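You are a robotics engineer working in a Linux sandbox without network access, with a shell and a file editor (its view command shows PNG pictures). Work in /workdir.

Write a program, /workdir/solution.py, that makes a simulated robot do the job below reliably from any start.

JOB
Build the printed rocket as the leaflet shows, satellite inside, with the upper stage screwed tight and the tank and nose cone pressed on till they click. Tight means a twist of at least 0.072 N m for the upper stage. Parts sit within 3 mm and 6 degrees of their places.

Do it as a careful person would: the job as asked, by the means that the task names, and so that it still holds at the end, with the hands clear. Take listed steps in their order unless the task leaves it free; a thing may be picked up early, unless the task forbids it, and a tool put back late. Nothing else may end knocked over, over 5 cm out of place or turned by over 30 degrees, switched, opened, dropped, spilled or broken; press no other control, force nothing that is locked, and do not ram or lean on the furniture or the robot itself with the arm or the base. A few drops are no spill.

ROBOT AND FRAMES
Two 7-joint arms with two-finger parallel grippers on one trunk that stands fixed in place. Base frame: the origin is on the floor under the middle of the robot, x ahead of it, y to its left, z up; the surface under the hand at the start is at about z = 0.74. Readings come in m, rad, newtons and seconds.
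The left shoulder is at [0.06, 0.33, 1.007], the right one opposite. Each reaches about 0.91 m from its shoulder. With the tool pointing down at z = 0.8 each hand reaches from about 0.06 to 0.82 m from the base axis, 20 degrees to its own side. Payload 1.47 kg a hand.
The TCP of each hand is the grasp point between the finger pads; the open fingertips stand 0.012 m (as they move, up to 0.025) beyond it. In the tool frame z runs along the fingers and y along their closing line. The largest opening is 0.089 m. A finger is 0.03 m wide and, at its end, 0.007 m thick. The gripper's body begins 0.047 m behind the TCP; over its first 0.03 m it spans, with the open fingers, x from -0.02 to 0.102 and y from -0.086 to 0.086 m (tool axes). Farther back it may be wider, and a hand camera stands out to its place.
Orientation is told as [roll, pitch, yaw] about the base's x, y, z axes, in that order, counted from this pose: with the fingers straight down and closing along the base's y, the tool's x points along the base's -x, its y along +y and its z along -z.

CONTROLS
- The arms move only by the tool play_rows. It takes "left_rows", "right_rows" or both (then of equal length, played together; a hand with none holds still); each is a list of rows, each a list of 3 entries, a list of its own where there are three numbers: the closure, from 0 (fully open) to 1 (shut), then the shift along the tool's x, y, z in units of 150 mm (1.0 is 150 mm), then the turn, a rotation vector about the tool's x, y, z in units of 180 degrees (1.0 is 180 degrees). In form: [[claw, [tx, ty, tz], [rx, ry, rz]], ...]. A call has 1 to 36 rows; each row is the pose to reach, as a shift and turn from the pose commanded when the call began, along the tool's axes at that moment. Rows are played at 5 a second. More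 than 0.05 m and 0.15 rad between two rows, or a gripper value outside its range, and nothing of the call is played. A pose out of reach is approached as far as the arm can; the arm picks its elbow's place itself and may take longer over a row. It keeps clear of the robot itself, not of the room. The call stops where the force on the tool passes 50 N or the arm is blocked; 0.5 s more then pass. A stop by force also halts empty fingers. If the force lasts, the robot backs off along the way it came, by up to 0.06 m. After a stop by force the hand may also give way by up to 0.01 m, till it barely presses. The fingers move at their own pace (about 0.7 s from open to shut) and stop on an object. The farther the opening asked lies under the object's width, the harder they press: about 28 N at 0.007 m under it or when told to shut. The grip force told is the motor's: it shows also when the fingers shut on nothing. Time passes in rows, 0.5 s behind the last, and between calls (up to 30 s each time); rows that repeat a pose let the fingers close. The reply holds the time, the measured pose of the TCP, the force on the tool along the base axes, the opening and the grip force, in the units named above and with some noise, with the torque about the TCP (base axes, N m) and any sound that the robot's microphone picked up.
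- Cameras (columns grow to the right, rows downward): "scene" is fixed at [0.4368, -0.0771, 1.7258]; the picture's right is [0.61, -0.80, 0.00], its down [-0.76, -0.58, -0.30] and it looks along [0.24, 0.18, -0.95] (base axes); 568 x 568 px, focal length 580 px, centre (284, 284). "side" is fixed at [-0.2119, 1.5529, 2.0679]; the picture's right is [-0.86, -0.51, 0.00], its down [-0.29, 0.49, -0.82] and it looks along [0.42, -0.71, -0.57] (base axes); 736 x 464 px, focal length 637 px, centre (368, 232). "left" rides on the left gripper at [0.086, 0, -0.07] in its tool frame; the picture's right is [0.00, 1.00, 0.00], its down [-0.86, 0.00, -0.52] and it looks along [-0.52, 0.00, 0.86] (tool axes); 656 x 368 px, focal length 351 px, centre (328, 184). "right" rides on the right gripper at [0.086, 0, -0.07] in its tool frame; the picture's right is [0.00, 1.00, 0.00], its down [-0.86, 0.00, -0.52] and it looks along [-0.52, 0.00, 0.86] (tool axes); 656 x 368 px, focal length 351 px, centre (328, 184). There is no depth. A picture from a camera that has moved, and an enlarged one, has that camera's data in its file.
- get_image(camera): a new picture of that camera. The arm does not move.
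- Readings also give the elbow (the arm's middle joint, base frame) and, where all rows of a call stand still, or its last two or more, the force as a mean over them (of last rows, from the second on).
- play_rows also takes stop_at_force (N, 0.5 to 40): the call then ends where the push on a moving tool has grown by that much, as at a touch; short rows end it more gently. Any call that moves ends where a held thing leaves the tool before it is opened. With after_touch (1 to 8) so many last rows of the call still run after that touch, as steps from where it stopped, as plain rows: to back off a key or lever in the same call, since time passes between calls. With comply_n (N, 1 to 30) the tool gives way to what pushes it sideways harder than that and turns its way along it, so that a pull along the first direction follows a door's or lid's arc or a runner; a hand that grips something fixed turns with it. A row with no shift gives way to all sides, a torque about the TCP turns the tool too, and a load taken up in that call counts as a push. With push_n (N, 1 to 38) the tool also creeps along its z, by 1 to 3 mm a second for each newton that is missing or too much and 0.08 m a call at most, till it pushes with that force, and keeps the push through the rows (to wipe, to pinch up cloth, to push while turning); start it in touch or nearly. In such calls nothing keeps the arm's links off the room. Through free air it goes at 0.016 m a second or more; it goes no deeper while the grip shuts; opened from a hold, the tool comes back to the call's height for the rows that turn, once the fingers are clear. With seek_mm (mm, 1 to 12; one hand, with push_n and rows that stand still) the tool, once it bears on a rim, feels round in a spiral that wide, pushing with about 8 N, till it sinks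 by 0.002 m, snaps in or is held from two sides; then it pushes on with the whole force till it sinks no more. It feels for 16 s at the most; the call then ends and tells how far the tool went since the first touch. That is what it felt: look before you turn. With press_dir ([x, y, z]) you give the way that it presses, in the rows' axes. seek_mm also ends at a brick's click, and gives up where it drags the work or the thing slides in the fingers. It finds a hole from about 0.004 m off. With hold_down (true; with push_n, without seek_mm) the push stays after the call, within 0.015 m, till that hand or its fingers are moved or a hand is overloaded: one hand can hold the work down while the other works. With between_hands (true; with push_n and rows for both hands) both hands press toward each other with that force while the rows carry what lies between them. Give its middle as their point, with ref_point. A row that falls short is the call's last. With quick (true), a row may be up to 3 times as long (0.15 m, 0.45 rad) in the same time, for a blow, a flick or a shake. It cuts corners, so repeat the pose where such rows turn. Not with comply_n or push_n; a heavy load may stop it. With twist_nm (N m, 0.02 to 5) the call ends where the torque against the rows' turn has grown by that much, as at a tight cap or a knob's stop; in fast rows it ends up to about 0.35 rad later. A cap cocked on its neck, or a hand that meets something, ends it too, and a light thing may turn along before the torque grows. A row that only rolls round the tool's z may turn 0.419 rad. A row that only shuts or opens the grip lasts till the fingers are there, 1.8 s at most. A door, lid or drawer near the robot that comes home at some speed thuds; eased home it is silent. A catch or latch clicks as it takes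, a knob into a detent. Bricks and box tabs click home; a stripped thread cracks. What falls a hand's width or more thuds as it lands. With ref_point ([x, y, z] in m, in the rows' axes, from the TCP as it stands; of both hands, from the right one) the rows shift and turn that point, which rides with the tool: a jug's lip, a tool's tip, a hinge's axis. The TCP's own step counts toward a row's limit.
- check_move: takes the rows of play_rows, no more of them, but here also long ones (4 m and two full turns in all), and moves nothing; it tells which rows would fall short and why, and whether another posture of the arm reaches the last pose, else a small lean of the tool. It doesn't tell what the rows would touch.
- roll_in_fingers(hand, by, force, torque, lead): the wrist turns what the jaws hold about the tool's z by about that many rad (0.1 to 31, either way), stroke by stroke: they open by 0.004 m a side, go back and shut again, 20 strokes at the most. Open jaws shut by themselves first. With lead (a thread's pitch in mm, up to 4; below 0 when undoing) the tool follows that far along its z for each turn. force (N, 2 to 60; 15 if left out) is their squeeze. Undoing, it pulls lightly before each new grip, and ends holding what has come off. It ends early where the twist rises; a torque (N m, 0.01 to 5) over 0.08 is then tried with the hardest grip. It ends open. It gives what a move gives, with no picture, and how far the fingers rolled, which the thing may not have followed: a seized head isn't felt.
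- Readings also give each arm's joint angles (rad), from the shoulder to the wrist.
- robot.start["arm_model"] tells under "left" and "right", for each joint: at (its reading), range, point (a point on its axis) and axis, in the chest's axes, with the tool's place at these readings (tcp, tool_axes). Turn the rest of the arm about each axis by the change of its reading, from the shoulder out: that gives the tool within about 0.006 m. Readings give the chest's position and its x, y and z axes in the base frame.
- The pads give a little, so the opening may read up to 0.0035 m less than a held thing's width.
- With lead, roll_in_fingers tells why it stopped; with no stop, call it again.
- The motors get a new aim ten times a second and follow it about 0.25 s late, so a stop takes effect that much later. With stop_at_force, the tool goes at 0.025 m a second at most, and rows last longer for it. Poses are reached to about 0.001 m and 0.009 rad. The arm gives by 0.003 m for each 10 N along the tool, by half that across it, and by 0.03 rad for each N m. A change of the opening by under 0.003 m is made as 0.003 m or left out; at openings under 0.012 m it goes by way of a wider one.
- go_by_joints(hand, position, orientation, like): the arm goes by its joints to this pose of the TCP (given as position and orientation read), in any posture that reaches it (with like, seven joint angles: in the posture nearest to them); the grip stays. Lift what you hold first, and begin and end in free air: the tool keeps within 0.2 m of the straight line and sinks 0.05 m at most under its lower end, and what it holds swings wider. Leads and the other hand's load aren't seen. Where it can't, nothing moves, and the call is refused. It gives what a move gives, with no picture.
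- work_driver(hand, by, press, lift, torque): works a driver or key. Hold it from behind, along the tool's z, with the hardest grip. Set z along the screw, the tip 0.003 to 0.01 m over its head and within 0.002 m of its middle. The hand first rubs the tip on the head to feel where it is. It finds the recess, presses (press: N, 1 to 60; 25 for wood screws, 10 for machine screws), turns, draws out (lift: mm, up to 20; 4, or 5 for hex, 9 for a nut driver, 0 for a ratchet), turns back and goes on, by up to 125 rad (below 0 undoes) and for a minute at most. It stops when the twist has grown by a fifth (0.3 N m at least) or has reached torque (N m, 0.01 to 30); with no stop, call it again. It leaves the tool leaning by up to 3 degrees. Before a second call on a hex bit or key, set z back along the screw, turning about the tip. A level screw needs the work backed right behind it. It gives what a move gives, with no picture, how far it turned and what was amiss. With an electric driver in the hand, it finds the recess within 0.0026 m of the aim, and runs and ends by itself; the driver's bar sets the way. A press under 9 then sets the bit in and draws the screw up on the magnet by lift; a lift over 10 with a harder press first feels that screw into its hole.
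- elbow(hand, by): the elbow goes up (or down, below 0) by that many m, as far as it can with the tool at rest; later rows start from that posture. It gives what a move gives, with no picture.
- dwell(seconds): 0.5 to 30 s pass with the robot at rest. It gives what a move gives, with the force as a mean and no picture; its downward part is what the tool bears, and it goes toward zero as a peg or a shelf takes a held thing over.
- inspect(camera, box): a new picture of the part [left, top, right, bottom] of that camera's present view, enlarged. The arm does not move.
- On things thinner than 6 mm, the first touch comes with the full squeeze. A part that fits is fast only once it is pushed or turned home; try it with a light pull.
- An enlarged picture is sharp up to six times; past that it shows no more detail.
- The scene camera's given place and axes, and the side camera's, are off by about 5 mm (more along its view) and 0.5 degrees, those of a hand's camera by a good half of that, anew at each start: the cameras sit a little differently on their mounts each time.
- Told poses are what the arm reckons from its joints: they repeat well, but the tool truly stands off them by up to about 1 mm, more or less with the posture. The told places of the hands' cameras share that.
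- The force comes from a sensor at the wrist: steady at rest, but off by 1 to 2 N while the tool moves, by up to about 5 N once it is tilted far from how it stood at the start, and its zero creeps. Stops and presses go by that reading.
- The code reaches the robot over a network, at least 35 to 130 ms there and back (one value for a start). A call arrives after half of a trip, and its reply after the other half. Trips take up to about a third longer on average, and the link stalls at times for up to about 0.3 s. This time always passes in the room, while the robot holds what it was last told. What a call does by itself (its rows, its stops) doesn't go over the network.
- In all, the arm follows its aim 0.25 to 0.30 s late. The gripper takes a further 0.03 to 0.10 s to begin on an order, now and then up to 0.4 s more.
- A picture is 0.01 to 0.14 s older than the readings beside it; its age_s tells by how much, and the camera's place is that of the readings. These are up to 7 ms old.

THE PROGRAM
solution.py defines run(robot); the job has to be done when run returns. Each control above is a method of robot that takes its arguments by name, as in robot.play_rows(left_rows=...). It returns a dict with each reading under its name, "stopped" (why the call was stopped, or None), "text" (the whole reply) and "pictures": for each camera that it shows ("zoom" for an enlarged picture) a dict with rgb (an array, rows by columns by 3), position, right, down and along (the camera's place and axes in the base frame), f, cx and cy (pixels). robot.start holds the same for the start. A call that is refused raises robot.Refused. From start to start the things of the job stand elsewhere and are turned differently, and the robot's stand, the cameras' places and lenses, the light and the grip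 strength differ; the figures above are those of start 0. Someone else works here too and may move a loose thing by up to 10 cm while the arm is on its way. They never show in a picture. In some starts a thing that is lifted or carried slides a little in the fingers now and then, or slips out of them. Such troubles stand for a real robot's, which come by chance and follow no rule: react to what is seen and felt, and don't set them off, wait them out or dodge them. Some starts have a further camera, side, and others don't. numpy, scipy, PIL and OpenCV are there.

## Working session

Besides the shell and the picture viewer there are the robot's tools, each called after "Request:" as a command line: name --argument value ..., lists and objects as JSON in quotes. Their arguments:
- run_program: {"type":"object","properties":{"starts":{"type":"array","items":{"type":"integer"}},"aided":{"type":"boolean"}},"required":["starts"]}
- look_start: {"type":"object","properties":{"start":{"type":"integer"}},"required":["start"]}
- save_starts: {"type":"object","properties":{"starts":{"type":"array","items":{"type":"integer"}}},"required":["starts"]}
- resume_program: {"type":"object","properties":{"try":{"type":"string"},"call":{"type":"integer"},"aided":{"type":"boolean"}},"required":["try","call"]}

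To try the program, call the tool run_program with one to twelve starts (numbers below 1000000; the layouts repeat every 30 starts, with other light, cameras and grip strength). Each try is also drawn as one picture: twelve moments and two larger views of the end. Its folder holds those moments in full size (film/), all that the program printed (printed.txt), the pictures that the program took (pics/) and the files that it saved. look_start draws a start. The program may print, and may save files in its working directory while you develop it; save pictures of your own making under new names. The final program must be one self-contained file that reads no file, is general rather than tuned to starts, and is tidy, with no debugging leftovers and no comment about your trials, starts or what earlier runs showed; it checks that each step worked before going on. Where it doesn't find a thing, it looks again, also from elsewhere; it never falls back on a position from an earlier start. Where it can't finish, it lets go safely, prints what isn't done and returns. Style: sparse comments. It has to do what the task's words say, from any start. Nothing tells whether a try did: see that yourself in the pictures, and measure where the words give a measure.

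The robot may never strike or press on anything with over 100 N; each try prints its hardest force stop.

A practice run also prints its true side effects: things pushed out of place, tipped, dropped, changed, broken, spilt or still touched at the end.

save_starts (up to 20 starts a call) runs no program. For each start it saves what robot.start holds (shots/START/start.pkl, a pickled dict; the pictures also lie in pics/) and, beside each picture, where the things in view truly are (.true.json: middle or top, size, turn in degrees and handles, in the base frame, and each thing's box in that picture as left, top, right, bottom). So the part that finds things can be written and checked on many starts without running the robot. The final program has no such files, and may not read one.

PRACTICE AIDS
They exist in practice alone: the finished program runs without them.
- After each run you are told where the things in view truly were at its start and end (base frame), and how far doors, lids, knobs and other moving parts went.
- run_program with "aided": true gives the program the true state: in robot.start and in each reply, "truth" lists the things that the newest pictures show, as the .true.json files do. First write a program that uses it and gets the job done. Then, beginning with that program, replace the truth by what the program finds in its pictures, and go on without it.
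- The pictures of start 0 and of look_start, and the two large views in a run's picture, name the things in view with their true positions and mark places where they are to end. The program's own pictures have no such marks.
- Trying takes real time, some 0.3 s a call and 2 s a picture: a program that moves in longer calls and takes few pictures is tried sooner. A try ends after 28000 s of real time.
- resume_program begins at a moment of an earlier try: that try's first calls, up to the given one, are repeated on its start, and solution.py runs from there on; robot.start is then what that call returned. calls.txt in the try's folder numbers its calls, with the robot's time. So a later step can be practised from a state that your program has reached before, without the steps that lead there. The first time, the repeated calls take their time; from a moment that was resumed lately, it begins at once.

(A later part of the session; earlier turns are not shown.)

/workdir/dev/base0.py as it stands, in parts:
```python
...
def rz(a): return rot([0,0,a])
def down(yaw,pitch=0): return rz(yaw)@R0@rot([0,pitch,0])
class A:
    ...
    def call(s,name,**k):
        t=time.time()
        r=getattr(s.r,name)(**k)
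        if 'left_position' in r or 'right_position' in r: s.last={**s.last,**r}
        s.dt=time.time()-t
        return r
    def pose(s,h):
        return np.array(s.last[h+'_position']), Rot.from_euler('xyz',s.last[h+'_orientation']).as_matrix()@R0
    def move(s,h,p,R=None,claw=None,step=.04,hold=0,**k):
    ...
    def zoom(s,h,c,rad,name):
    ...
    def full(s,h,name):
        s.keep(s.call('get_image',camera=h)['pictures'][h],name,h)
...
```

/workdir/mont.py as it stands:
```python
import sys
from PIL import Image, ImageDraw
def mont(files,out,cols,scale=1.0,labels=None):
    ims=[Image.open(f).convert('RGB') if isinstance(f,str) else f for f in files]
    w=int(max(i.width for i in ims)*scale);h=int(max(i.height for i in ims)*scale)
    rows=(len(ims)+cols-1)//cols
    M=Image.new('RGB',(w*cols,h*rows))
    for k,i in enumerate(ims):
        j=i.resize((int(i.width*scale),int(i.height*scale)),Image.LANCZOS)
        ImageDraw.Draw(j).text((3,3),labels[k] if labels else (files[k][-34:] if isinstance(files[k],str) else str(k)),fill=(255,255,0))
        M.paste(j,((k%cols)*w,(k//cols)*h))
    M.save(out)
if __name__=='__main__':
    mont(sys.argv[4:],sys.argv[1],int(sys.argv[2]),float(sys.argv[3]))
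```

Request:
run_program --starts '[0]'

```text
start 0: the program ran to its end; ended at 74 s after 58 calls; force stops 0; side effects: none; picture: runs/004_start0/film.png
truly, at the start (base frame, m): rocket stand middle [0.598, 0.063, 0.783], turned 34.0 degrees; rocket fin middle [0.613, 0.316, 0.766], turned -90.0 degrees; rocket fin middle [0.697, 0.316, 0.766], turned -90.0 degrees; rocket fin middle [0.613, 0.226, 0.766], turned -90.0 degrees; rocket fin middle [0.697, 0.226, 0.766], turned -90.0 degrees; rocket booster middle [0.75, 0.32, 0.785], turned 0.0 degrees; rocket booster middle [0.75, 0.23, 0.785], turned 0.0 degrees; rocket collar middle [0.748, -0.209, 0.75], turned -86.0 degrees; model satellite middle [0.596, -0.172, 0.756], turned -86.0 degrees; fuel tank middle [0.738, -0.114, 0.786], turned -81.0 degrees; upper stage middle [0.64, -0.13, 0.764], turned 147.0 degrees; nose cone middle [0.621, -0.255, 0.763], turned 95.0 degrees; rocket section tray middle [0.679, -0.166, 0.747], turned -86.0 degrees; fin tray middle [0.675, 0.275, 0.748], turned -90.0 degrees
truly, at the end (base frame, m): rocket stand middle [0.598, 0.063, 0.783], turned 34.0 degrees; rocket fin middle [0.613, 0.316, 0.766], turned -90.0 degrees; rocket fin middle [0.697, 0.316, 0.766], turned -90.0 degrees; rocket fin middle [0.613, 0.226, 0.766], turned -90.0 degrees; rocket fin middle [0.697, 0.226, 0.766], turned -90.0 degrees; rocket booster middle [0.75, 0.32, 0.785], turned 0.0 degrees; rocket booster middle [0.75, 0.23, 0.785], turned 0.0 degrees; rocket collar middle [0.748, -0.209, 0.75], turned -86.0 degrees; model satellite middle [0.596, -0.172, 0.756], turned -86.0 degrees; fuel tank middle [0.738, -0.114, 0.786], turned -81.0 degrees; upper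 stage middle [0.64, -0.13, 0.764], turned 147.0 degrees; nose cone middle [0.621, -0.255, 0.763], turned 95.0 degrees; rocket section tray middle [0.679, -0.166, 0.747], turned -86.0 degrees; fin tray middle [0.675, 0.275, 0.748], turned -90.0 degrees
0.6113, 0.2248, 0.8412] [0.002, 0.001, 0.803] [2.327, -1.121, -1.724, 1.737, -1.14, 1.365, -1.499] 31.5 1.6830930709838867
None [0.61111 0.226   0.84152] [0.6119, 0.2259, 0.8423] [0.002, 0.002, 0.0] [2.316, -1.183, -1.669, 1.731, -1.201, 1.422, -2.283] 33.7 1.9080429077148438
None [0.7378311  0.22877904 0.87764   ] [0.7379, 0.2299, 0.8774] [0.0, 0.003, 0.107] [2.787, -1.251, -1.796, 0.918, -1.182, 1.595, -2.505] 35.4 1.2122900485992432
None [0.74064598 0.22212122 0.87764   ] [0.7399, 0.221, 0.877] [-0.004, -0.002, 0.696] [2.812, -1.241, -1.833, 0.904, -1.154, 1.574, -1.911] 37.4 1.317352533340454
None [0.74556836 0.21860116 0.87764   ] [0.7462, 0.2194, 0.8781] [0.0, -0.002, 1.201] [2.868, -1.241, -1.874, 0.82, -1.129, 1.583, -1.442] 39.1 1.063826084136963
None [ 0.7206 -0.114   0.9012] [0.7213, -0.114, 0.9023] [0.0, 0.0, 0.0] [0.45, 0.969, -0.318, 0.799, 0.265, 1.405, -2.92] 45.8 2.2383265495300293
None [ 0.72718399 -0.10037011  0.9012    ] [0.7262, -0.1006, 0.8995] [0.0, -0.002, -0.9] [0.463, 1.066, -0.394, 0.639, 0.344, 1.475, -2.011] 49.1 1.9346284866333008
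None [ 0.7306 -0.209   0.8512] [0.7307, -0.2093, 0.8507] [0.004, 0.0, 0.002] [0.318, 0.892, -0.248, 1.075, 0.211, 1.197, -3.061] 51.8 1.9984567165374756
None [ 0.73718399 -0.19537011  0.8512    ] [0.738, -0.1956, 0.8517] [-0.002, -0.002, -0.907] [0.38, 0.962, -0.363, 0.97, 0.309, 1.257, -2.166] 54.2 1.8098745346069336
None [ 0.6226 -0.13    0.8652] [0.6216, -0.1304, 0.866] [0.0, 0.002, 0.005] [0.545, 0.534, -0.25, 1.627, 0.148, 1.002, -2.897] 57.3 2.3747012615203857
None [ 0.62918399 -0.11637011  0.8652    ] [0.6293, -0.1156, 0.8652] [-0.002, -0.003, -0.9] [0.677, 0.599, -0.401, 1.559, 0.255, 1.037, -2.033] 59.7 1.527517557144165
None [ 0.5786 -0.172   0.8572] [0.5789, -0.1723, 0.8562] [0.001, -0.003, 0.003] [0.552, 0.375, -0.281, 1.902, 0.133, 0.878, -2.941] 62.1 1.5846447944641113
None [ 0.58518399 -0.15837011  0.8572    ] [0.5854, -0.1584, 0.8575] [0.003, 0.0, -0.899] [0.689, 0.424, -0.421, 1.85, 0.216, 0.909, -2.073] 64.5 1.3848321437835693
None [ 0.6036 -0.255   0.8642] [0.6032, -0.254, 0.8636] [-0.005, 0.003, -0.003] [0.304, 0.38, -0.182, 1.859, 0.08, 0.915, -3.053] 67.6 1.812978744506836
None [ 0.61018399 -0.24137011  0.8642    ] [0.6095, -0.2417, 0.8645] [0.0, 0.005, -0.899] [0.408, 0.412, -0.283, 1.822, 0.145, 0.932, -2.182] 69.9 1.4915671348571777
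right hand would fall short: row 1 (row 1: the arm is stretched; short by 0.173 m and 0.0 rad; no clear posture reaches the last pose from here)
```

```bash
cd /workdir; d=$(ls -d runs/* | tail -1); echo $d; cat $d/printed.txt
```

```text
runs/004_start0
/workdir/runs/004_start0 True
None
time: 2.2
left_position: [0.412, 0.2096, 1.0939]
left_orientation: [0.002, 0.0, 0.0]
left_ft_force: [0.1, 0.1, 0.1]
left_moment: [-0.02, 0.02, 0.0]
left_width: 0.0888
left_grip_force: 0.1
left_joint angles: [1.492, -0.621, -0.826, 2.007, -0.443, 1.585, -2.377]
left_elbow: [0.0871, 0.474, 1.2659]
right_position: [0.3792, -0.3505, 1.0507]
right_orientation: [0.002, 0.0, 0.0]
right_ft_force: [-0.2, 0.0, 0.4]
right_moment: [0.0, -0.02, 0.01]
right_width: 0.0888
right_grip_force: 0.0
right_joint angles: [0.529, -0.62, -0.442, 2.293, -0.253, 1.424, -2.943]
right_elbow: [-0.042, -0.4159, 1.273]
right joints allow a turn about the tool's z of: [6.283, -1.222]
chest position: [0.0001, 0.0001, 1.0069]
chest axes: [[1.0, -0.0001, 0.0], [0.0001, 1.0, 0.0], [0.0, 0.0, 1.0]] ['stopped', 'text', 'time', 'left_position', 'left_orientation', 'left_ft_force', 'left_moment', 'left_width', 'left_grip_force', 'left_joint angles', 'left_elbow', 'right_position', 'right_orientation', 'right_ft_force', 'right_moment', 'right_width', 'right_grip_force', 'right_joint angles', 'right_elbow', "right joints allow a turn about the tool's z of", 'chest position', 'chest axes', 'pictures'] 1.9921772480010986
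None [0.60128 0.063   0.88196] [0.6013, 0.0623, 0.8814] [0.0, 0.0, 0.0] [2.902, -0.763, -2.18, 1.536, -0.656, 1.192, -2.302] 4.6 1.9777719974517822
0.8632826805114746
None [0.6002852  0.06535293 0.88196   ] [0.6009, 0.0662, 0.8831] [-0.002, -0.002, 0.801] [2.892, -0.749, -2.183, 1.55, -0.648, 1.185, -1.506] 7.0 1.7674765586853027
1.1884117126464844
None [0.59800261 0.06628    0.88196   ] [0.5973, 0.0659, 0.8814] [0.0, -0.002, 1.571] [2.894, -0.738, -2.192, 1.566, -0.635, 1.175, -0.738] 9.2 1.4492125511169434
0.8418099880218506
None [0.60701833 0.05473909 0.90764   ] [0.6075, 0.0552, 0.9076] [0.002, 0.0, 2.403] [2.939, -0.759, -2.18, 1.452, -0.634, 1.262, 0.086] 11.7 1.520941972732544
0.8528001308441162
None [0.60687815 0.07141138 0.90764   ] [0.6064, 0.0712, 0.9075] [0.0, 0.0, -2.384] [2.913, -0.709, -2.213, 1.503, -0.586, 1.225, 1.541] 14.8 1.91646146774292
1.0975878238677979
None [0.59795937 0.05972025 0.88196   ] [0.5982, 0.06, 0.8826] [0.0, 0.0, -1.588] [2.925, -0.735, -2.218, 1.546, -0.618, 1.175, 2.381] 17.1 1.4731464385986328
0.7965750694274902
None [0.61302341 0.22788985 0.84152   ] [0.6131, 0.2266, 0.8417] [0.0, 0.0, -1.581] [2.55, -0.672, -2.21, 1.784, -0.63, 1.014, 2.149] 20.9 1.8845982551574707
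None [0.62187815 0.23441138 0.85864   ] [0.6214, 0.2349, 0.8586] [0.003, 0.002, -2.386] [2.459, -0.75, -2.07, 1.733, -0.733, 1.11, 1.381] 23.8 1.8944056034088135
None [0.62201833 0.21773909 0.85864   ] [0.6224, 0.2182, 0.8581] [0.002, 0.002, 2.405] [2.405, -0.949, -1.864, 1.688, -0.953, 1.264, 0.021] 27.1 2.5160999298095703
None [0.61299849 0.22411    0.84152   ] [0.6127, 0.2239, 0.8415] [0.0, -0.002, 1.562] [2.344, -1.047, -1.785, 1.74, -1.072, 1.302, -0.763] 29.4 2.1735808849334717
None [0.61168322 0.2246442  0.84152   ] [0.6113, 0.2248, 0.8412] [0.002, 0.001, 0.803] [2.327, -1.121, -1.724, 1.737, -1.14, 1.365, -1.499] 31.5 1.6830930709838867
None [0.61111 0.226   0.84152] [0.6119, 0.2259, 0.8423] [0.002, 0.002, 0.0] [2.316, -1.183, -1.669, 1.731, -1.201, 1.422, -2.283] 33.7 1.9080429077148438
None [0.7378311  0.22877904 0.87764   ] [0.7379, 0.2299, 0.8774] [0.0, 0.003, 0.107] [2.787, -1.251, -1.796, 0.918, -1.182, 1.595, -2.505] 35.4 1.2122900485992432
None [0.74064598 0.22212122 0.87764   ] [0.7399, 0.221, 0.877] [-0.004, -0.002, 0.696] [2.812, -1.241, -1.833, 0.904, -1.154, 1.574, -1.911] 37.4 1.317352533340454
None [0.74556836 0.21860116 0.87764   ] [0.7462, 0.2194, 0.8781] [0.0, -0.002, 1.201] [2.868, -1.241, -1.874, 0.82, -1.129, 1.583, -1.442] 39.1 1.063826084136963
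None [ 0.7206 -0.114   0.9012] [0.7213, -0.114, 0.9023] [0.0, 0.0, 0.0] [0.45, 0.969, -0.318, 0.799, 0.265, 1.405, -2.92] 45.8 2.2383265495300293
None [ 0.72718399 -0.10037011  0.9012    ] [0.7262, -0.1006, 0.8995] [0.0, -0.002, -0.9] [0.463, 1.066, -0.394, 0.639, 0.344, 1.475, -2.011] 49.1 1.9346284866333008
None [ 0.7306 -0.209   0.8512] [0.7307, -0.2093, 0.8507] [0.004, 0.0, 0.002] [0.318, 0.892, -0.248, 1.075, 0.211, 1.197, -3.061] 51.8 1.9984567165374756
None [ 0.73718399 -0.19537011  0.8512    ] [0.738, -0.1956, 0.8517] [-0.002, -0.002, -0.907] [0.38, 0.962, -0.363, 0.97, 0.309, 1.257, -2.166] 54.2 1.8098745346069336
None [ 0.6226 -0.13    0.8652] [0.6216, -0.1304, 0.866] [0.0, 0.002, 0.005] [0.545, 0.534, -0.25, 1.627, 0.148, 1.002, -2.897] 57.3 2.3747012615203857
None [ 0.62918399 -0.11637011  0.8652    ] [0.6293, -0.1156, 0.8652] [-0.002, -0.003, -0.9] [0.677, 0.599, -0.401, 1.559, 0.255, 1.037, -2.033] 59.7 1.527517557144165
None [ 0.5786 -0.172   0.8572] [0.5789, -0.1723, 0.8562] [0.001, -0.003, 0.003] [0.552, 0.375, -0.281, 1.902, 0.133, 0.878, -2.941] 62.1 1.5846447944641113
None [ 0.58518399 -0.15837011  0.8572    ] [0.5854, -0.1584, 0.8575] [0.003, 0.0, -0.899] [0.689, 0.424, -0.421, 1.85, 0.216, 0.909, -2.073] 64.5 1.3848321437835693
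None [ 0.6036 -0.255   0.8642] [0.6032, -0.254, 0.8636] [-0.005, 0.003, -0.003] [0.304, 0.38, -0.182, 1.859, 0.08, 0.915, -3.053] 67.6 1.812978744506836
None [ 0.61018399 -0.24137011  0.8642    ] [0.6095, -0.2417, 0.8645] [0.0, 0.005, -0.899] [0.408, 0.412, -0.283, 1.822, 0.145, 0.932, -2.182] 69.9 1.4915671348571777
right hand would fall short: row 1 (row 1: the arm is stretched; short by 0.173 m and 0.0 rad; no clear posture reaches the last pose from here)
```

```bash
cd /workdir; d=runs/004_start0; python3 mont.py v/a.png 3 1 $d/stand{0,1,2,3,4,5}.png; python3 mont.py v/b.png 3 1 $d/fin{0,1,2,3,4,5}.png; python3 mont.py v/c.png 3 1 $d/boost{0,1,2}.png $d/standfull0.png $d/grip.png $d/tank0.png;  python3 mont.py v/d.png 3 1 $d/tank1.png $d/collar{0,1}.png $d/upper{0,1}.png $d/sat0.png $d/cone{0,1}.png
```

```text
(no output)
```

View /workdir/v/a.png

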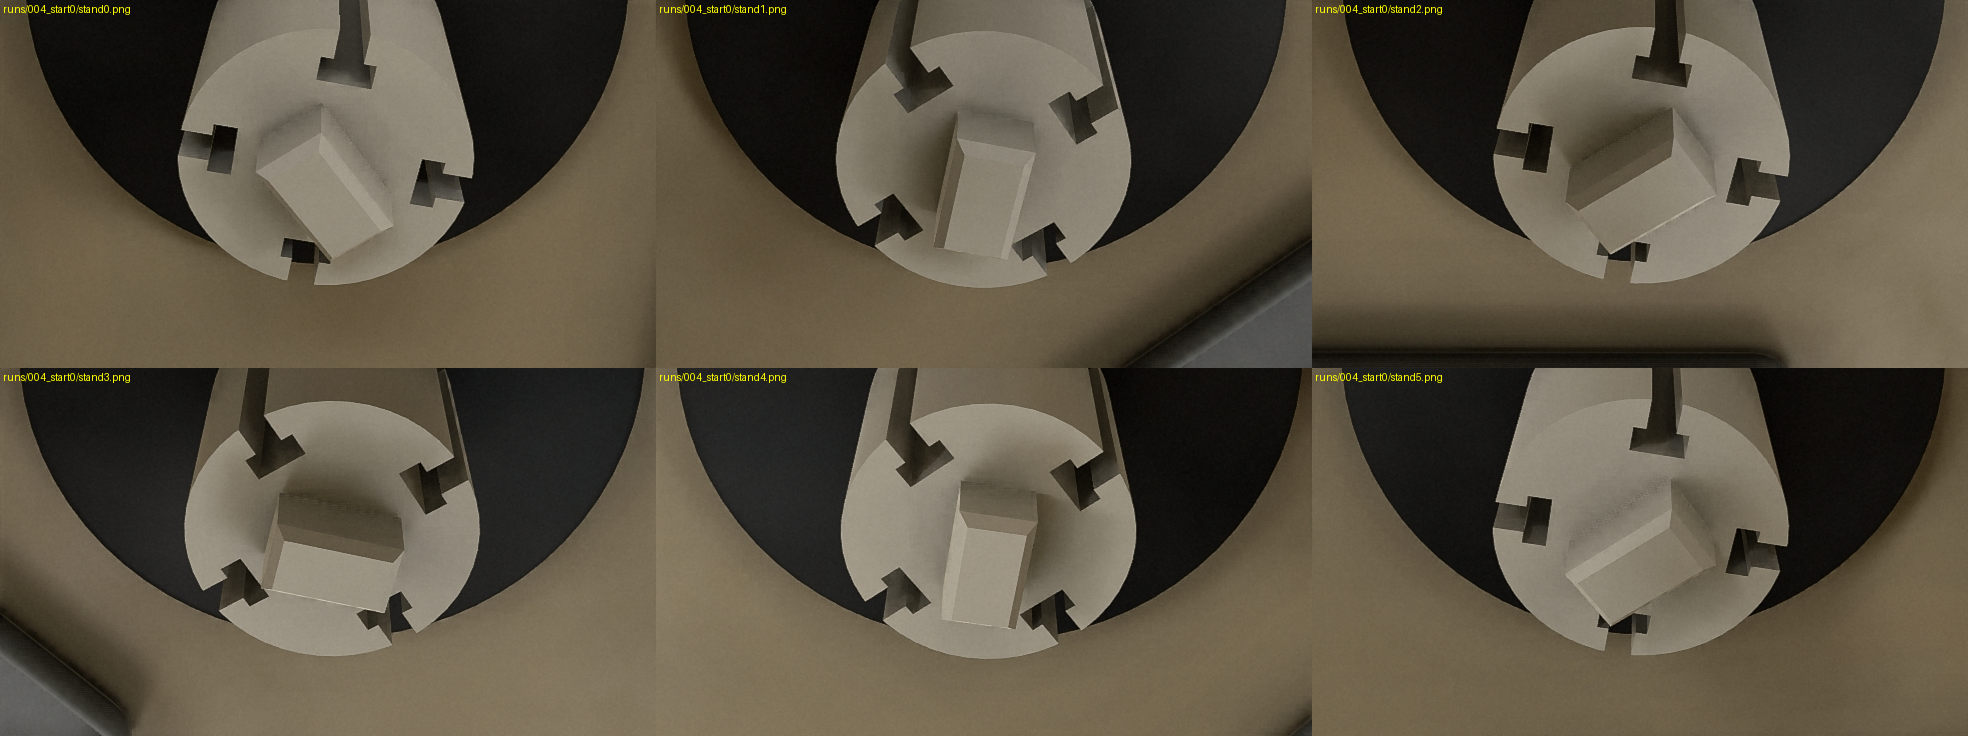

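View /workdir/v/b.png

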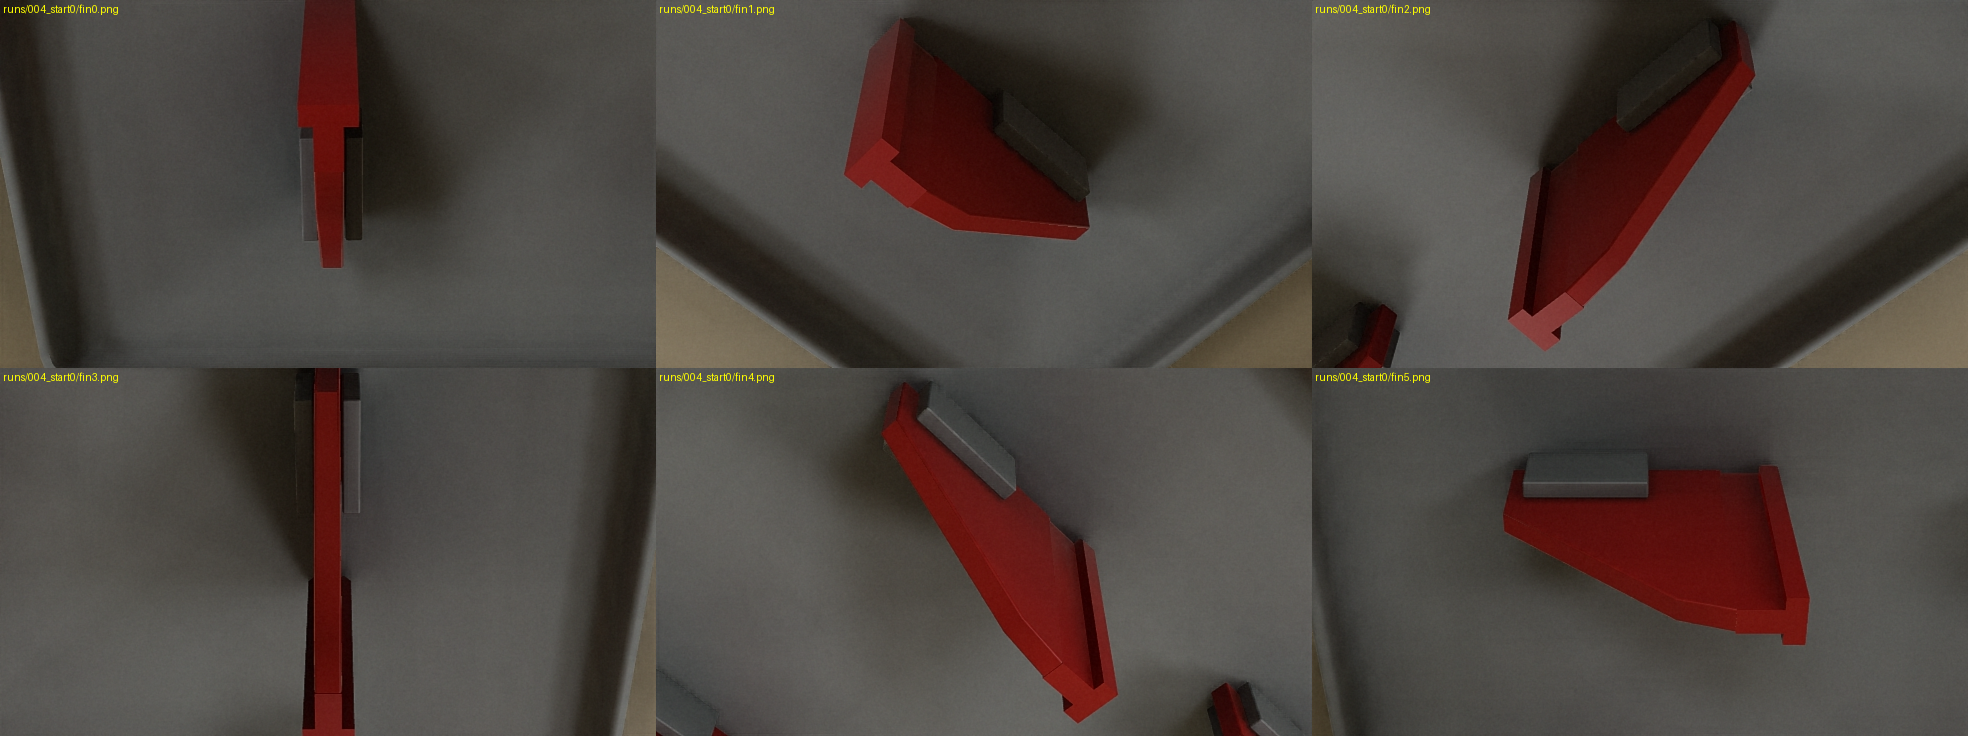

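View /workdir/v/c.png

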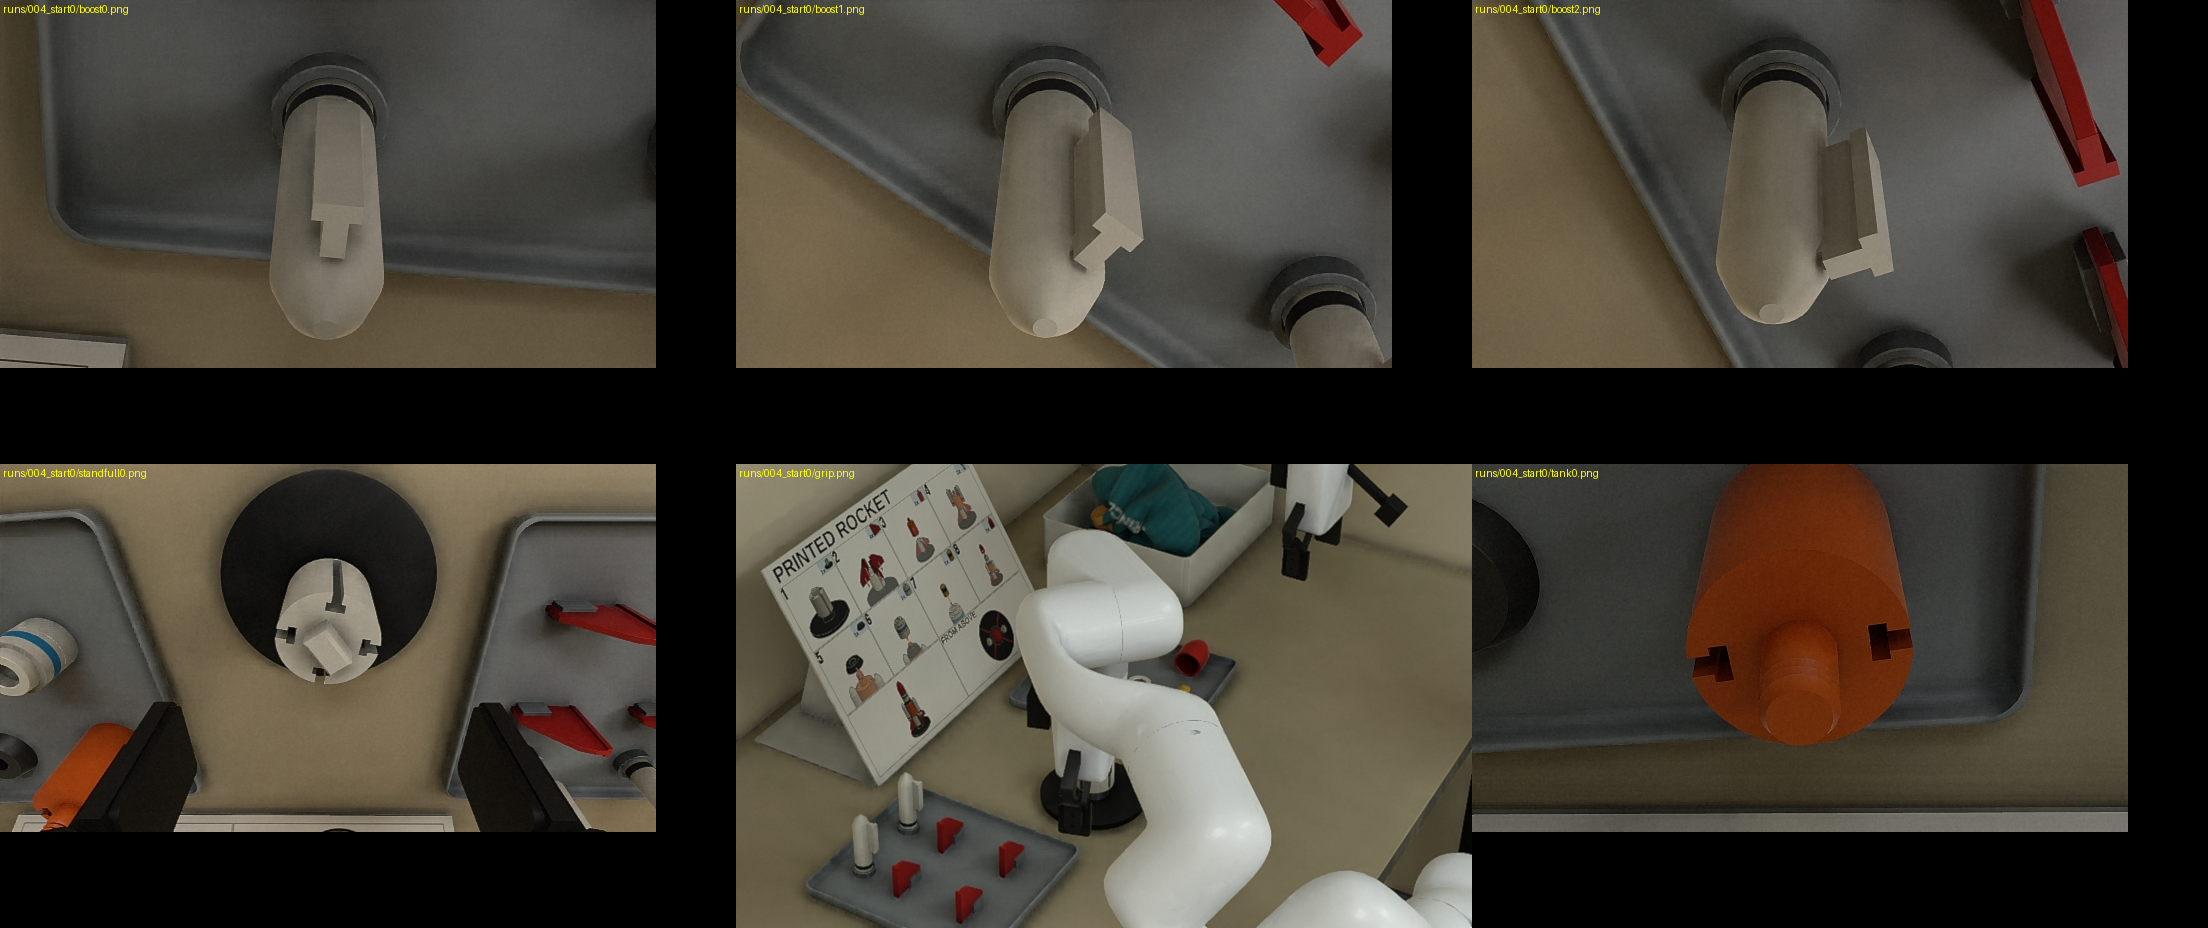

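View /workdir/v/d.png

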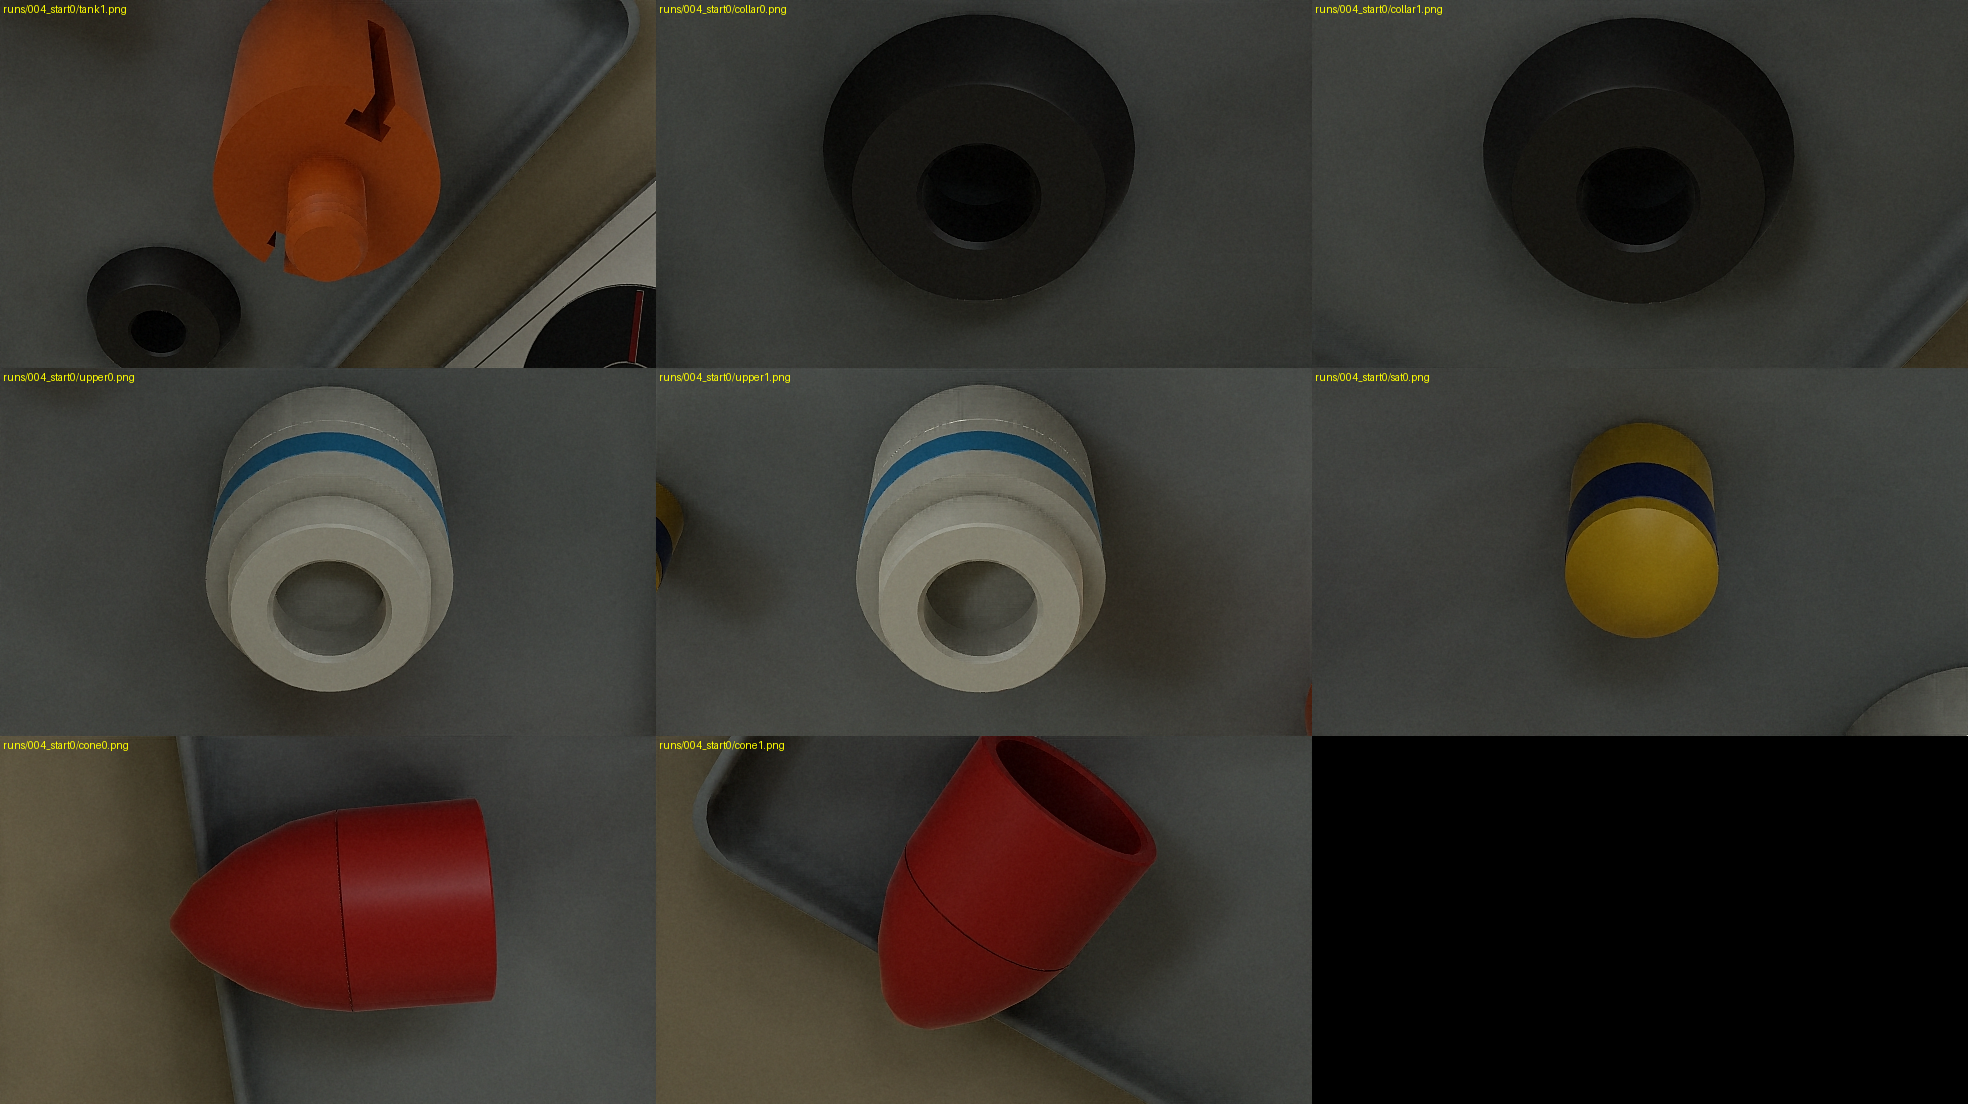

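```bash
cd /workdir
cat > dev/e2.py <<'E'
def run(robot):
    np.set_printoptions(precision=2,suppress=True,linewidth=200)
    a=A(robot)
    a.move('right',[.38,-.35,1.05])
    T=np.array([.45,0.02,.86]); R=down(.2)
    def err(tag=''):
        p,Q=a.pose('left'); print(tag,(p-T)*1e3,Rot.from_matrix(Q@R.T).as_rotvec()*1e3,a.last['time'],a.last['left_ft_force'])
    a.move('left',T,R); err('first')
    a.call('dwell',seconds=.5); err('dwell')
    a.call('dwell',seconds=1); err('dwell')
    for i in range(5):
        a.move('left',T,R); err('corr')
    for i in range(3):
        a.call('play_rows',left_rows=[[0,[0,0,0],[0,0,0]]]); err('null')
    for i in range(6):
        a.call('play_rows',left_rows=[[0,[.0003/.15,0,0],[0,0,0]]]); err('x.3')
    for i in range(4):
        a.call('play_rows',left_rows=[[0,[0,0,.002/.15],[0,0,0]]]); err('z2')
    for i in range(3):
        a.call('play_rows',left_rows=[[0,[0,0,.002/.15],[0,0,0]]],stop_at_force=3); err('z2 stopf')
    for i in range(3):
        a.move('left',T,R,hold=3); err('corr hold')
    for i in range(2):
        a.call('play_rows',left_rows=[[0,[0,0,.001*k/.15],[0,0,0]] for k in range(1,11)],stop_at_force=3); err('z10 slow')
    S=np.array([.598,.063,.79]); R=down(np.radians(34))
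    a.move('left',S+[0,0,.08],R); a.move('left',S+[0,0,.025],R)
    r=a.call('dwell',seconds=1); print(r['left_ft_force'])
    for c in (.2,.4,.6,1):
        r=a.move('left',a.pose('left')[0],R,claw=c); print(c,r['left_width'],r['left_grip_force'],r['time'],r['left_ft_force'])
    a.move('left',S+[0,0,.06],R)
    r=a.call('dwell',seconds=1); print(r['left_ft_force'],r['left_moment'])
    a.full('left','heldstand')
    a.move('left',[.44,0,.85],down(1.6))
    r=a.move('left',[.44,0,.80],down(1.6),stop_at_force=4); print(r['text'])
    a.move('left',a.pose('left')[0],claw=0)
    a.move('left',[.44,0,.92])
    for c in (0,.25,.5,.75,.9,1):
        r=a.move('left',a.pose('left')[0],claw=c); print(c,r['left_width'],r['left_grip_force'],r['time'])
        if c in (0,.5,1): a.full('left',f'fingers{c}')
    a.move('left',[.44,0.1,.95],down(1.57),claw=0)
    R=rz(1.57)@down(0,-.55)
    a.move('right',[.44,-0.1,.93],R,claw=0)
    a.full('right','other'); a.zoom('side',[.44,0,1.03],.2,'side'); a.zoom('scene',[.44,0,1.03],.25,'scene')
E
cat dev/base0.py dev/e2.py > solution.py
```

```text
(no output)
```

Request:
run_program --starts '[0]'

```text
start 0: the program ran to its end; ended at 65 s after 58 calls; force stops 0; side effects: none; picture: runs/005_start0/film.png
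truly, at the start (base frame, m): rocket stand middle [0.598, 0.063, 0.783], turned 34.0 degrees; rocket fin middle [0.613, 0.316, 0.766], turned -90.0 degrees; rocket fin middle [0.697, 0.316, 0.766], turned -90.0 degrees; rocket fin middle [0.613, 0.226, 0.766], turned -90.0 degrees; rocket fin middle [0.697, 0.226, 0.766], turned -90.0 degrees; rocket booster middle [0.75, 0.32, 0.785], turned 0.0 degrees; rocket booster middle [0.75, 0.23, 0.785], turned 0.0 degrees; rocket collar middle [0.748, -0.209, 0.75], turned -86.0 degrees; model satellite middle [0.596, -0.172, 0.756], turned -86.0 degrees; fuel tank middle [0.738, -0.114, 0.786], turned -81.0 degrees; upper stage middle [0.64, -0.13, 0.764], turned 147.0 degrees; nose cone middle [0.621, -0.255, 0.763], turned 95.0 degrees; rocket section tray middle [0.679, -0.166, 0.747], turned -86.0 degrees; fin tray middle [0.675, 0.275, 0.748], turned -90.0 degrees
truly, at the end (base frame, m): rocket stand middle [0.441, -0.001, 0.783], turned 92.0 degrees; rocket fin middle [0.613, 0.316, 0.766], turned -90.0 degrees; rocket fin middle [0.697, 0.316, 0.766], turned -90.0 degrees; rocket fin middle [0.613, 0.226, 0.766], turned -90.0 degrees; rocket fin middle [0.697, 0.226, 0.766], turned -90.0 degrees; rocket booster middle [0.75, 0.32, 0.785], turned 0.0 degrees; rocket booster middle [0.75, 0.23, 0.785], turned 0.0 degrees; rocket collar middle [0.748, -0.209, 0.75], turned -86.0 degrees; model satellite middle [0.596, -0.172, 0.756], turned -86.0 degrees; fuel tank middle [0.738, -0.114, 0.786], turned -81.0 degrees; upper stage middle [0.64, -0.13, 0.764], turned 147.0 degrees; nose cone middle [0.621, -0.255, 0.763], turned 95.0 degrees; rocket section tray middle [0.679, -0.166, 0.747], turned -86.0 degrees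; fin tray middle [0.675, 0.275, 0.748], turned -90.0 degrees
0.1, 0.1]
null [-0.1  0.   0.1] [ 2.36 -1.56  1.  ] 13.8 [0.3, 0.3, 0.0]
x.3 [-0.1  0.   0.2] [ 2.36 -1.56  1.  ] 14.7 [0.4, 0.2, 0.2]
x.3 [-0.1  0.   0.1] [ 2.36 -1.56  1.  ] 15.5 [0.3, 0.3, 0.1]
x.3 [-0.1  0.   0.1] [ 2.36 -1.56  1.  ] 16.3 [0.2, 0.3, 0.1]
x.3 [-1.7  0.3  0.4] [ 0.4  -1.96  1.  ] 17.1 [0.0, 0.2, 0.0]
x.3 [-1.7  0.3  0.2] [ 2.36 -1.56  1.  ] 18.0 [0.1, 0.1, 0.1]
x.3 [-1.7  0.3  0.2] [ 2.36 -1.56  1.  ] 18.8 [0.2, 0.2, 0.2]
z2 [-1.9  0.2 -2.2] [ 2.36 -1.56  1.  ] 19.6 [-0.1, 0.0, 0.2]
z2 [-1.7 -0.1 -4.6] [ 2.36 -1.56  1.  ] 20.4 [0.1, 0.3, -0.2]
z2 [-1.4 -0.4 -6.6] [ 2.36 -1.56  1.  ] 21.2 [-0.1, 0.1, 0.0]
z2 [-1.6 -0.4 -8.6] [ 2.36 -1.56  1.  ] 22.1 [0.2, 0.0, 0.0]
z2 stopf [ -1.7  -0.3 -10.6] [ 2.36 -1.56  1.  ] 22.9 [0.2, 0.0, 0.4]
z2 stopf [ -1.7  -0.2 -12.9] [ 2.36 -1.56  1.  ] 23.7 [0.2, 0.0, 0.2]
z2 stopf [ -1.4  -0.7 -14.2] [ 0.4  -1.96  1.  ] 24.5 [0.5, -0.1, 0.3]
corr hold [-0.3  0.5  0. ] [-3.35  6.46  1.01] 26.0 [0.1, 0.2, 0.2]
corr hold [ 0.  -0.1 -0.3] [ 2.35 -1.57 -8.  ] 27.4 [0.1, 0.2, 0.3]
corr hold [ 0.  -0.1 -0.3] [ 2.36 -1.56  1.  ] 28.8 [0.4, 0.1, 0.3]
z10 slow [  0.7   0.2 -10. ] [ 2.36 -1.56  1.  ] 31.4 [0.2, 0.2, -0.2]
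z10 slow [ -0.3  -0.5 -20.2] [ 2.36 -1.56  1.  ] 34.1 [0.3, 0.4, 0.0]
[0.3, 0.3, 0.0]
0.2 0.0708 0.2 39.5 [0.2, 0.2, -0.1]
0.4 0.0528 0.1 40.9 [0.0, 0.2, 0.2]
0.6 0.048 28.1 42.2 [1.6, -1.1, 0.1]
1 0.048 27.7 43.0 [2.7, -1.1, -0.2]
[-0.4, 0.5, -10.5] [-0.07, -0.07, -0.01]
time: 50.5
left_position: [0.44, 0.0002, 0.8159]
left_orientation: [0.0, -0.003, 1.599]
left_ft_force: [0.1, 0.2, -9.2]
left_moment: [0.0, -0.01, 0.0]
left_width: 0.048
left_grip_force: 27.9
left_joint angles: [1.761, 0.702, -1.155, 2.042, 0.806, 0.955, -1.374]
left_elbow: [0.0678, 0.1191, 1.2169]
right_position: [0.3799, -0.3499, 1.0505]
right_orientation: [0.0, 0.0, 0.0]
right_ft_force: [0.1, -0.1, 0.3]
right_moment: [0.02, 0.02, 0.02]
right_width: 0.0888
right_grip_force: 0.0
right_joint angles: [0.531, -0.616, -0.442, 2.293, -0.253, 1.422, -2.941]
right_elbow: [-0.041, -0.4149, 1.273]
left joints allow a turn about the tool's z of: [2.094, -4.538]
chest position: [0.0002, 0.0001, 1.0069]
chest axes: [[1.0, 0.0, -0.0001], [0.0, 1.0, 0.0], [0.0001, 0.0, 1.0]]
stopped in row 2 (left hand): the force on the tool changed by as much as was asked; the commanded pose now lies on the row's line, as far along as the tool got
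0 0.0884 0.1 53.8
0.25 0.0664 0.1 55.4
0.5 0.0444 0.2 56.6
0.75 0.0228 0.1 57.9
0.9 0.0092 0.0 59.0
1 0.0 20.8 60.0
```

```bash
cd /workdir; d=$(ls -d runs/* | tail -1); echo $d; cat $d/printed.txt | cut -c1-200; python3 mont.py v/a.png 3 .9 $d/{heldstand,fingers0.5,fingers1,other,side,scene}.png
```

```text
runs/005_start0
first [ 0.3  0.2 -0.3] [ 3.34 -1.36  1.  ] 4.6 [-0.1, 0.2, -0.1]
dwell [0.3 0.  0. ] [ 2.36 -1.56  1.  ] 5.7 [0.0, 0.1, 0.1]
dwell [0.4 0.  0. ] [ 2.36 -1.56  1.  ] 7.2 [0.0, 0.0, 0.1]
corr [0.4 0.  0. ] [ 2.36 -1.56  1.  ] 8.1 [0.1, 0.1, 0.2]
corr [-0.2 -0.2  0.2] [-4.91  4.11 -0.99] 8.9 [0.1, 0.4, 0.2]
corr [-0.1  0.2  0.2] [ 2.36 -1.56  1.  ] 9.7 [0.1, 0.1, 0.2]
corr [-0.2  0.   0.1] [ 2.36 -1.56  1.  ] 10.5 [0.4, 0.2, 0.1]
corr [-0.1  0.   0.1] [ 2.36 -1.56  1.  ] 11.4 [0.1, 0.2, 0.1]
null [-0.1  0.   0.1] [ 2.36 -1.56  1.  ] 12.2 [0.1, 0.1, 0.1]
null [-0.1  0.   0.1] [ 2.36 -1.56  1.  ] 13.0 [0.2, 0.1, 0.1]
null [-0.1  0.   0.1] [ 2.36 -1.56  1.  ] 13.8 [0.3, 0.3, 0.0]
x.3 [-0.1  0.   0.2] [ 2.36 -1.56  1.  ] 14.7 [0.4, 0.2, 0.2]
x.3 [-0.1  0.   0.1] [ 2.36 -1.56  1.  ] 15.5 [0.3, 0.3, 0.1]
x.3 [-0.1  0.   0.1] [ 2.36 -1.56  1.  ] 16.3 [0.2, 0.3, 0.1]
x.3 [-1.7  0.3  0.4] [ 0.4  -1.96  1.  ] 17.1 [0.0, 0.2, 0.0]
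x.3 [-1.7  0.3  0.2] [ 2.36 -1.56  1.  ] 18.0 [0.1, 0.1, 0.1]
x.3 [-1.7  0.3  0.2] [ 2.36 -1.56  1.  ] 18.8 [0.2, 0.2, 0.2]
z2 [-1.9  0.2 -2.2] [ 2.36 -1.56  1.  ] 19.6 [-0.1, 0.0, 0.2]
z2 [-1.7 -0.1 -4.6] [ 2.36 -1.56  1.  ] 20.4 [0.1, 0.3, -0.2]
z2 [-1.4 -0.4 -6.6] [ 2.36 -1.56  1.  ] 21.2 [-0.1, 0.1, 0.0]
z2 [-1.6 -0.4 -8.6] [ 2.36 -1.56  1.  ] 22.1 [0.2, 0.0, 0.0]
z2 stopf [ -1.7  -0.3 -10.6] [ 2.36 -1.56  1.  ] 22.9 [0.2, 0.0, 0.4]
z2 stopf [ -1.7  -0.2 -12.9] [ 2.36 -1.56  1.  ] 23.7 [0.2, 0.0, 0.2]
z2 stopf [ -1.4  -0.7 -14.2] [ 0.4  -1.96  1.  ] 24.5 [0.5, -0.1, 0.3]
corr hold [-0.3  0.5  0. ] [-3.35  6.46  1.01] 26.0 [0.1, 0.2, 0.2]
corr hold [ 0.  -0.1 -0.3] [ 2.35 -1.57 -8.  ] 27.4 [0.1, 0.2, 0.3]
corr hold [ 0.  -0.1 -0.3] [ 2.36 -1.56  1.  ] 28.8 [0.4, 0.1, 0.3]
z10 slow [  0.7   0.2 -10. ] [ 2.36 -1.56  1.  ] 31.4 [0.2, 0.2, -0.2]
z10 slow [ -0.3  -0.5 -20.2] [ 2.36 -1.56  1.  ] 34.1 [0.3, 0.4, 0.0]
[0.3, 0.3, 0.0]
0.2 0.0708 0.2 39.5 [0.2, 0.2, -0.1]
0.4 0.0528 0.1 40.9 [0.0, 0.2, 0.2]
0.6 0.048 28.1 42.2 [1.6, -1.1, 0.1]
1 0.048 27.7 43.0 [2.7, -1.1, -0.2]
[-0.4, 0.5, -10.5] [-0.07, -0.07, -0.01]
time: 50.5
left_position: [0.44, 0.0002, 0.8159]
left_orientation: [0.0, -0.003, 1.599]
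left_ft_force: [0.1, 0.2, -9.2]
left_moment: [0.0, -0.01, 0.0]
left_width: 0.048
left_grip_force: 27.9
left_joint angles: [1.761, 0.702, -1.155, 2.042, 0.806, 0.955, -1.374]
left_elbow: [0.0678, 0.1191, 1.2169]
right_position: [0.3799, -0.3499, 1.0505]
right_orientation: [0.0, 0.0, 0.0]
right_ft_force: [0.1, -0.1, 0.3]
right_moment: [0.02, 0.02, 0.02]
right_width: 0.0888
right_grip_force: 0.0
right_joint angles: [0.531, -0.616, -0.442, 2.293, -0.253, 1.422, -2.941]
right_elbow: [-0.041, -0.4149, 1.273]
left joints allow a turn about the tool's z of: [2.094, -4.538]
chest position: [0.0002, 0.0001, 1.0069]
chest axes: [[1.0, 0.0, -0.0001], [0.0, 1.0, 0.0], [0.0001, 0.0, 1.0]]
stopped in row 2 (left hand): the force on the tool changed by as much as was asked; the commanded pose now lies on the row's line, as far along as the tool got
0 0.0884 0.1 53.8
0.25 0.0664 0.1 55.4
0.5 0.0444 0.2 56.6
0.75 0.0228 0.1 57.9
0.9 0.0092 0.0 59.0
1 0.0 20.8 60.0
```

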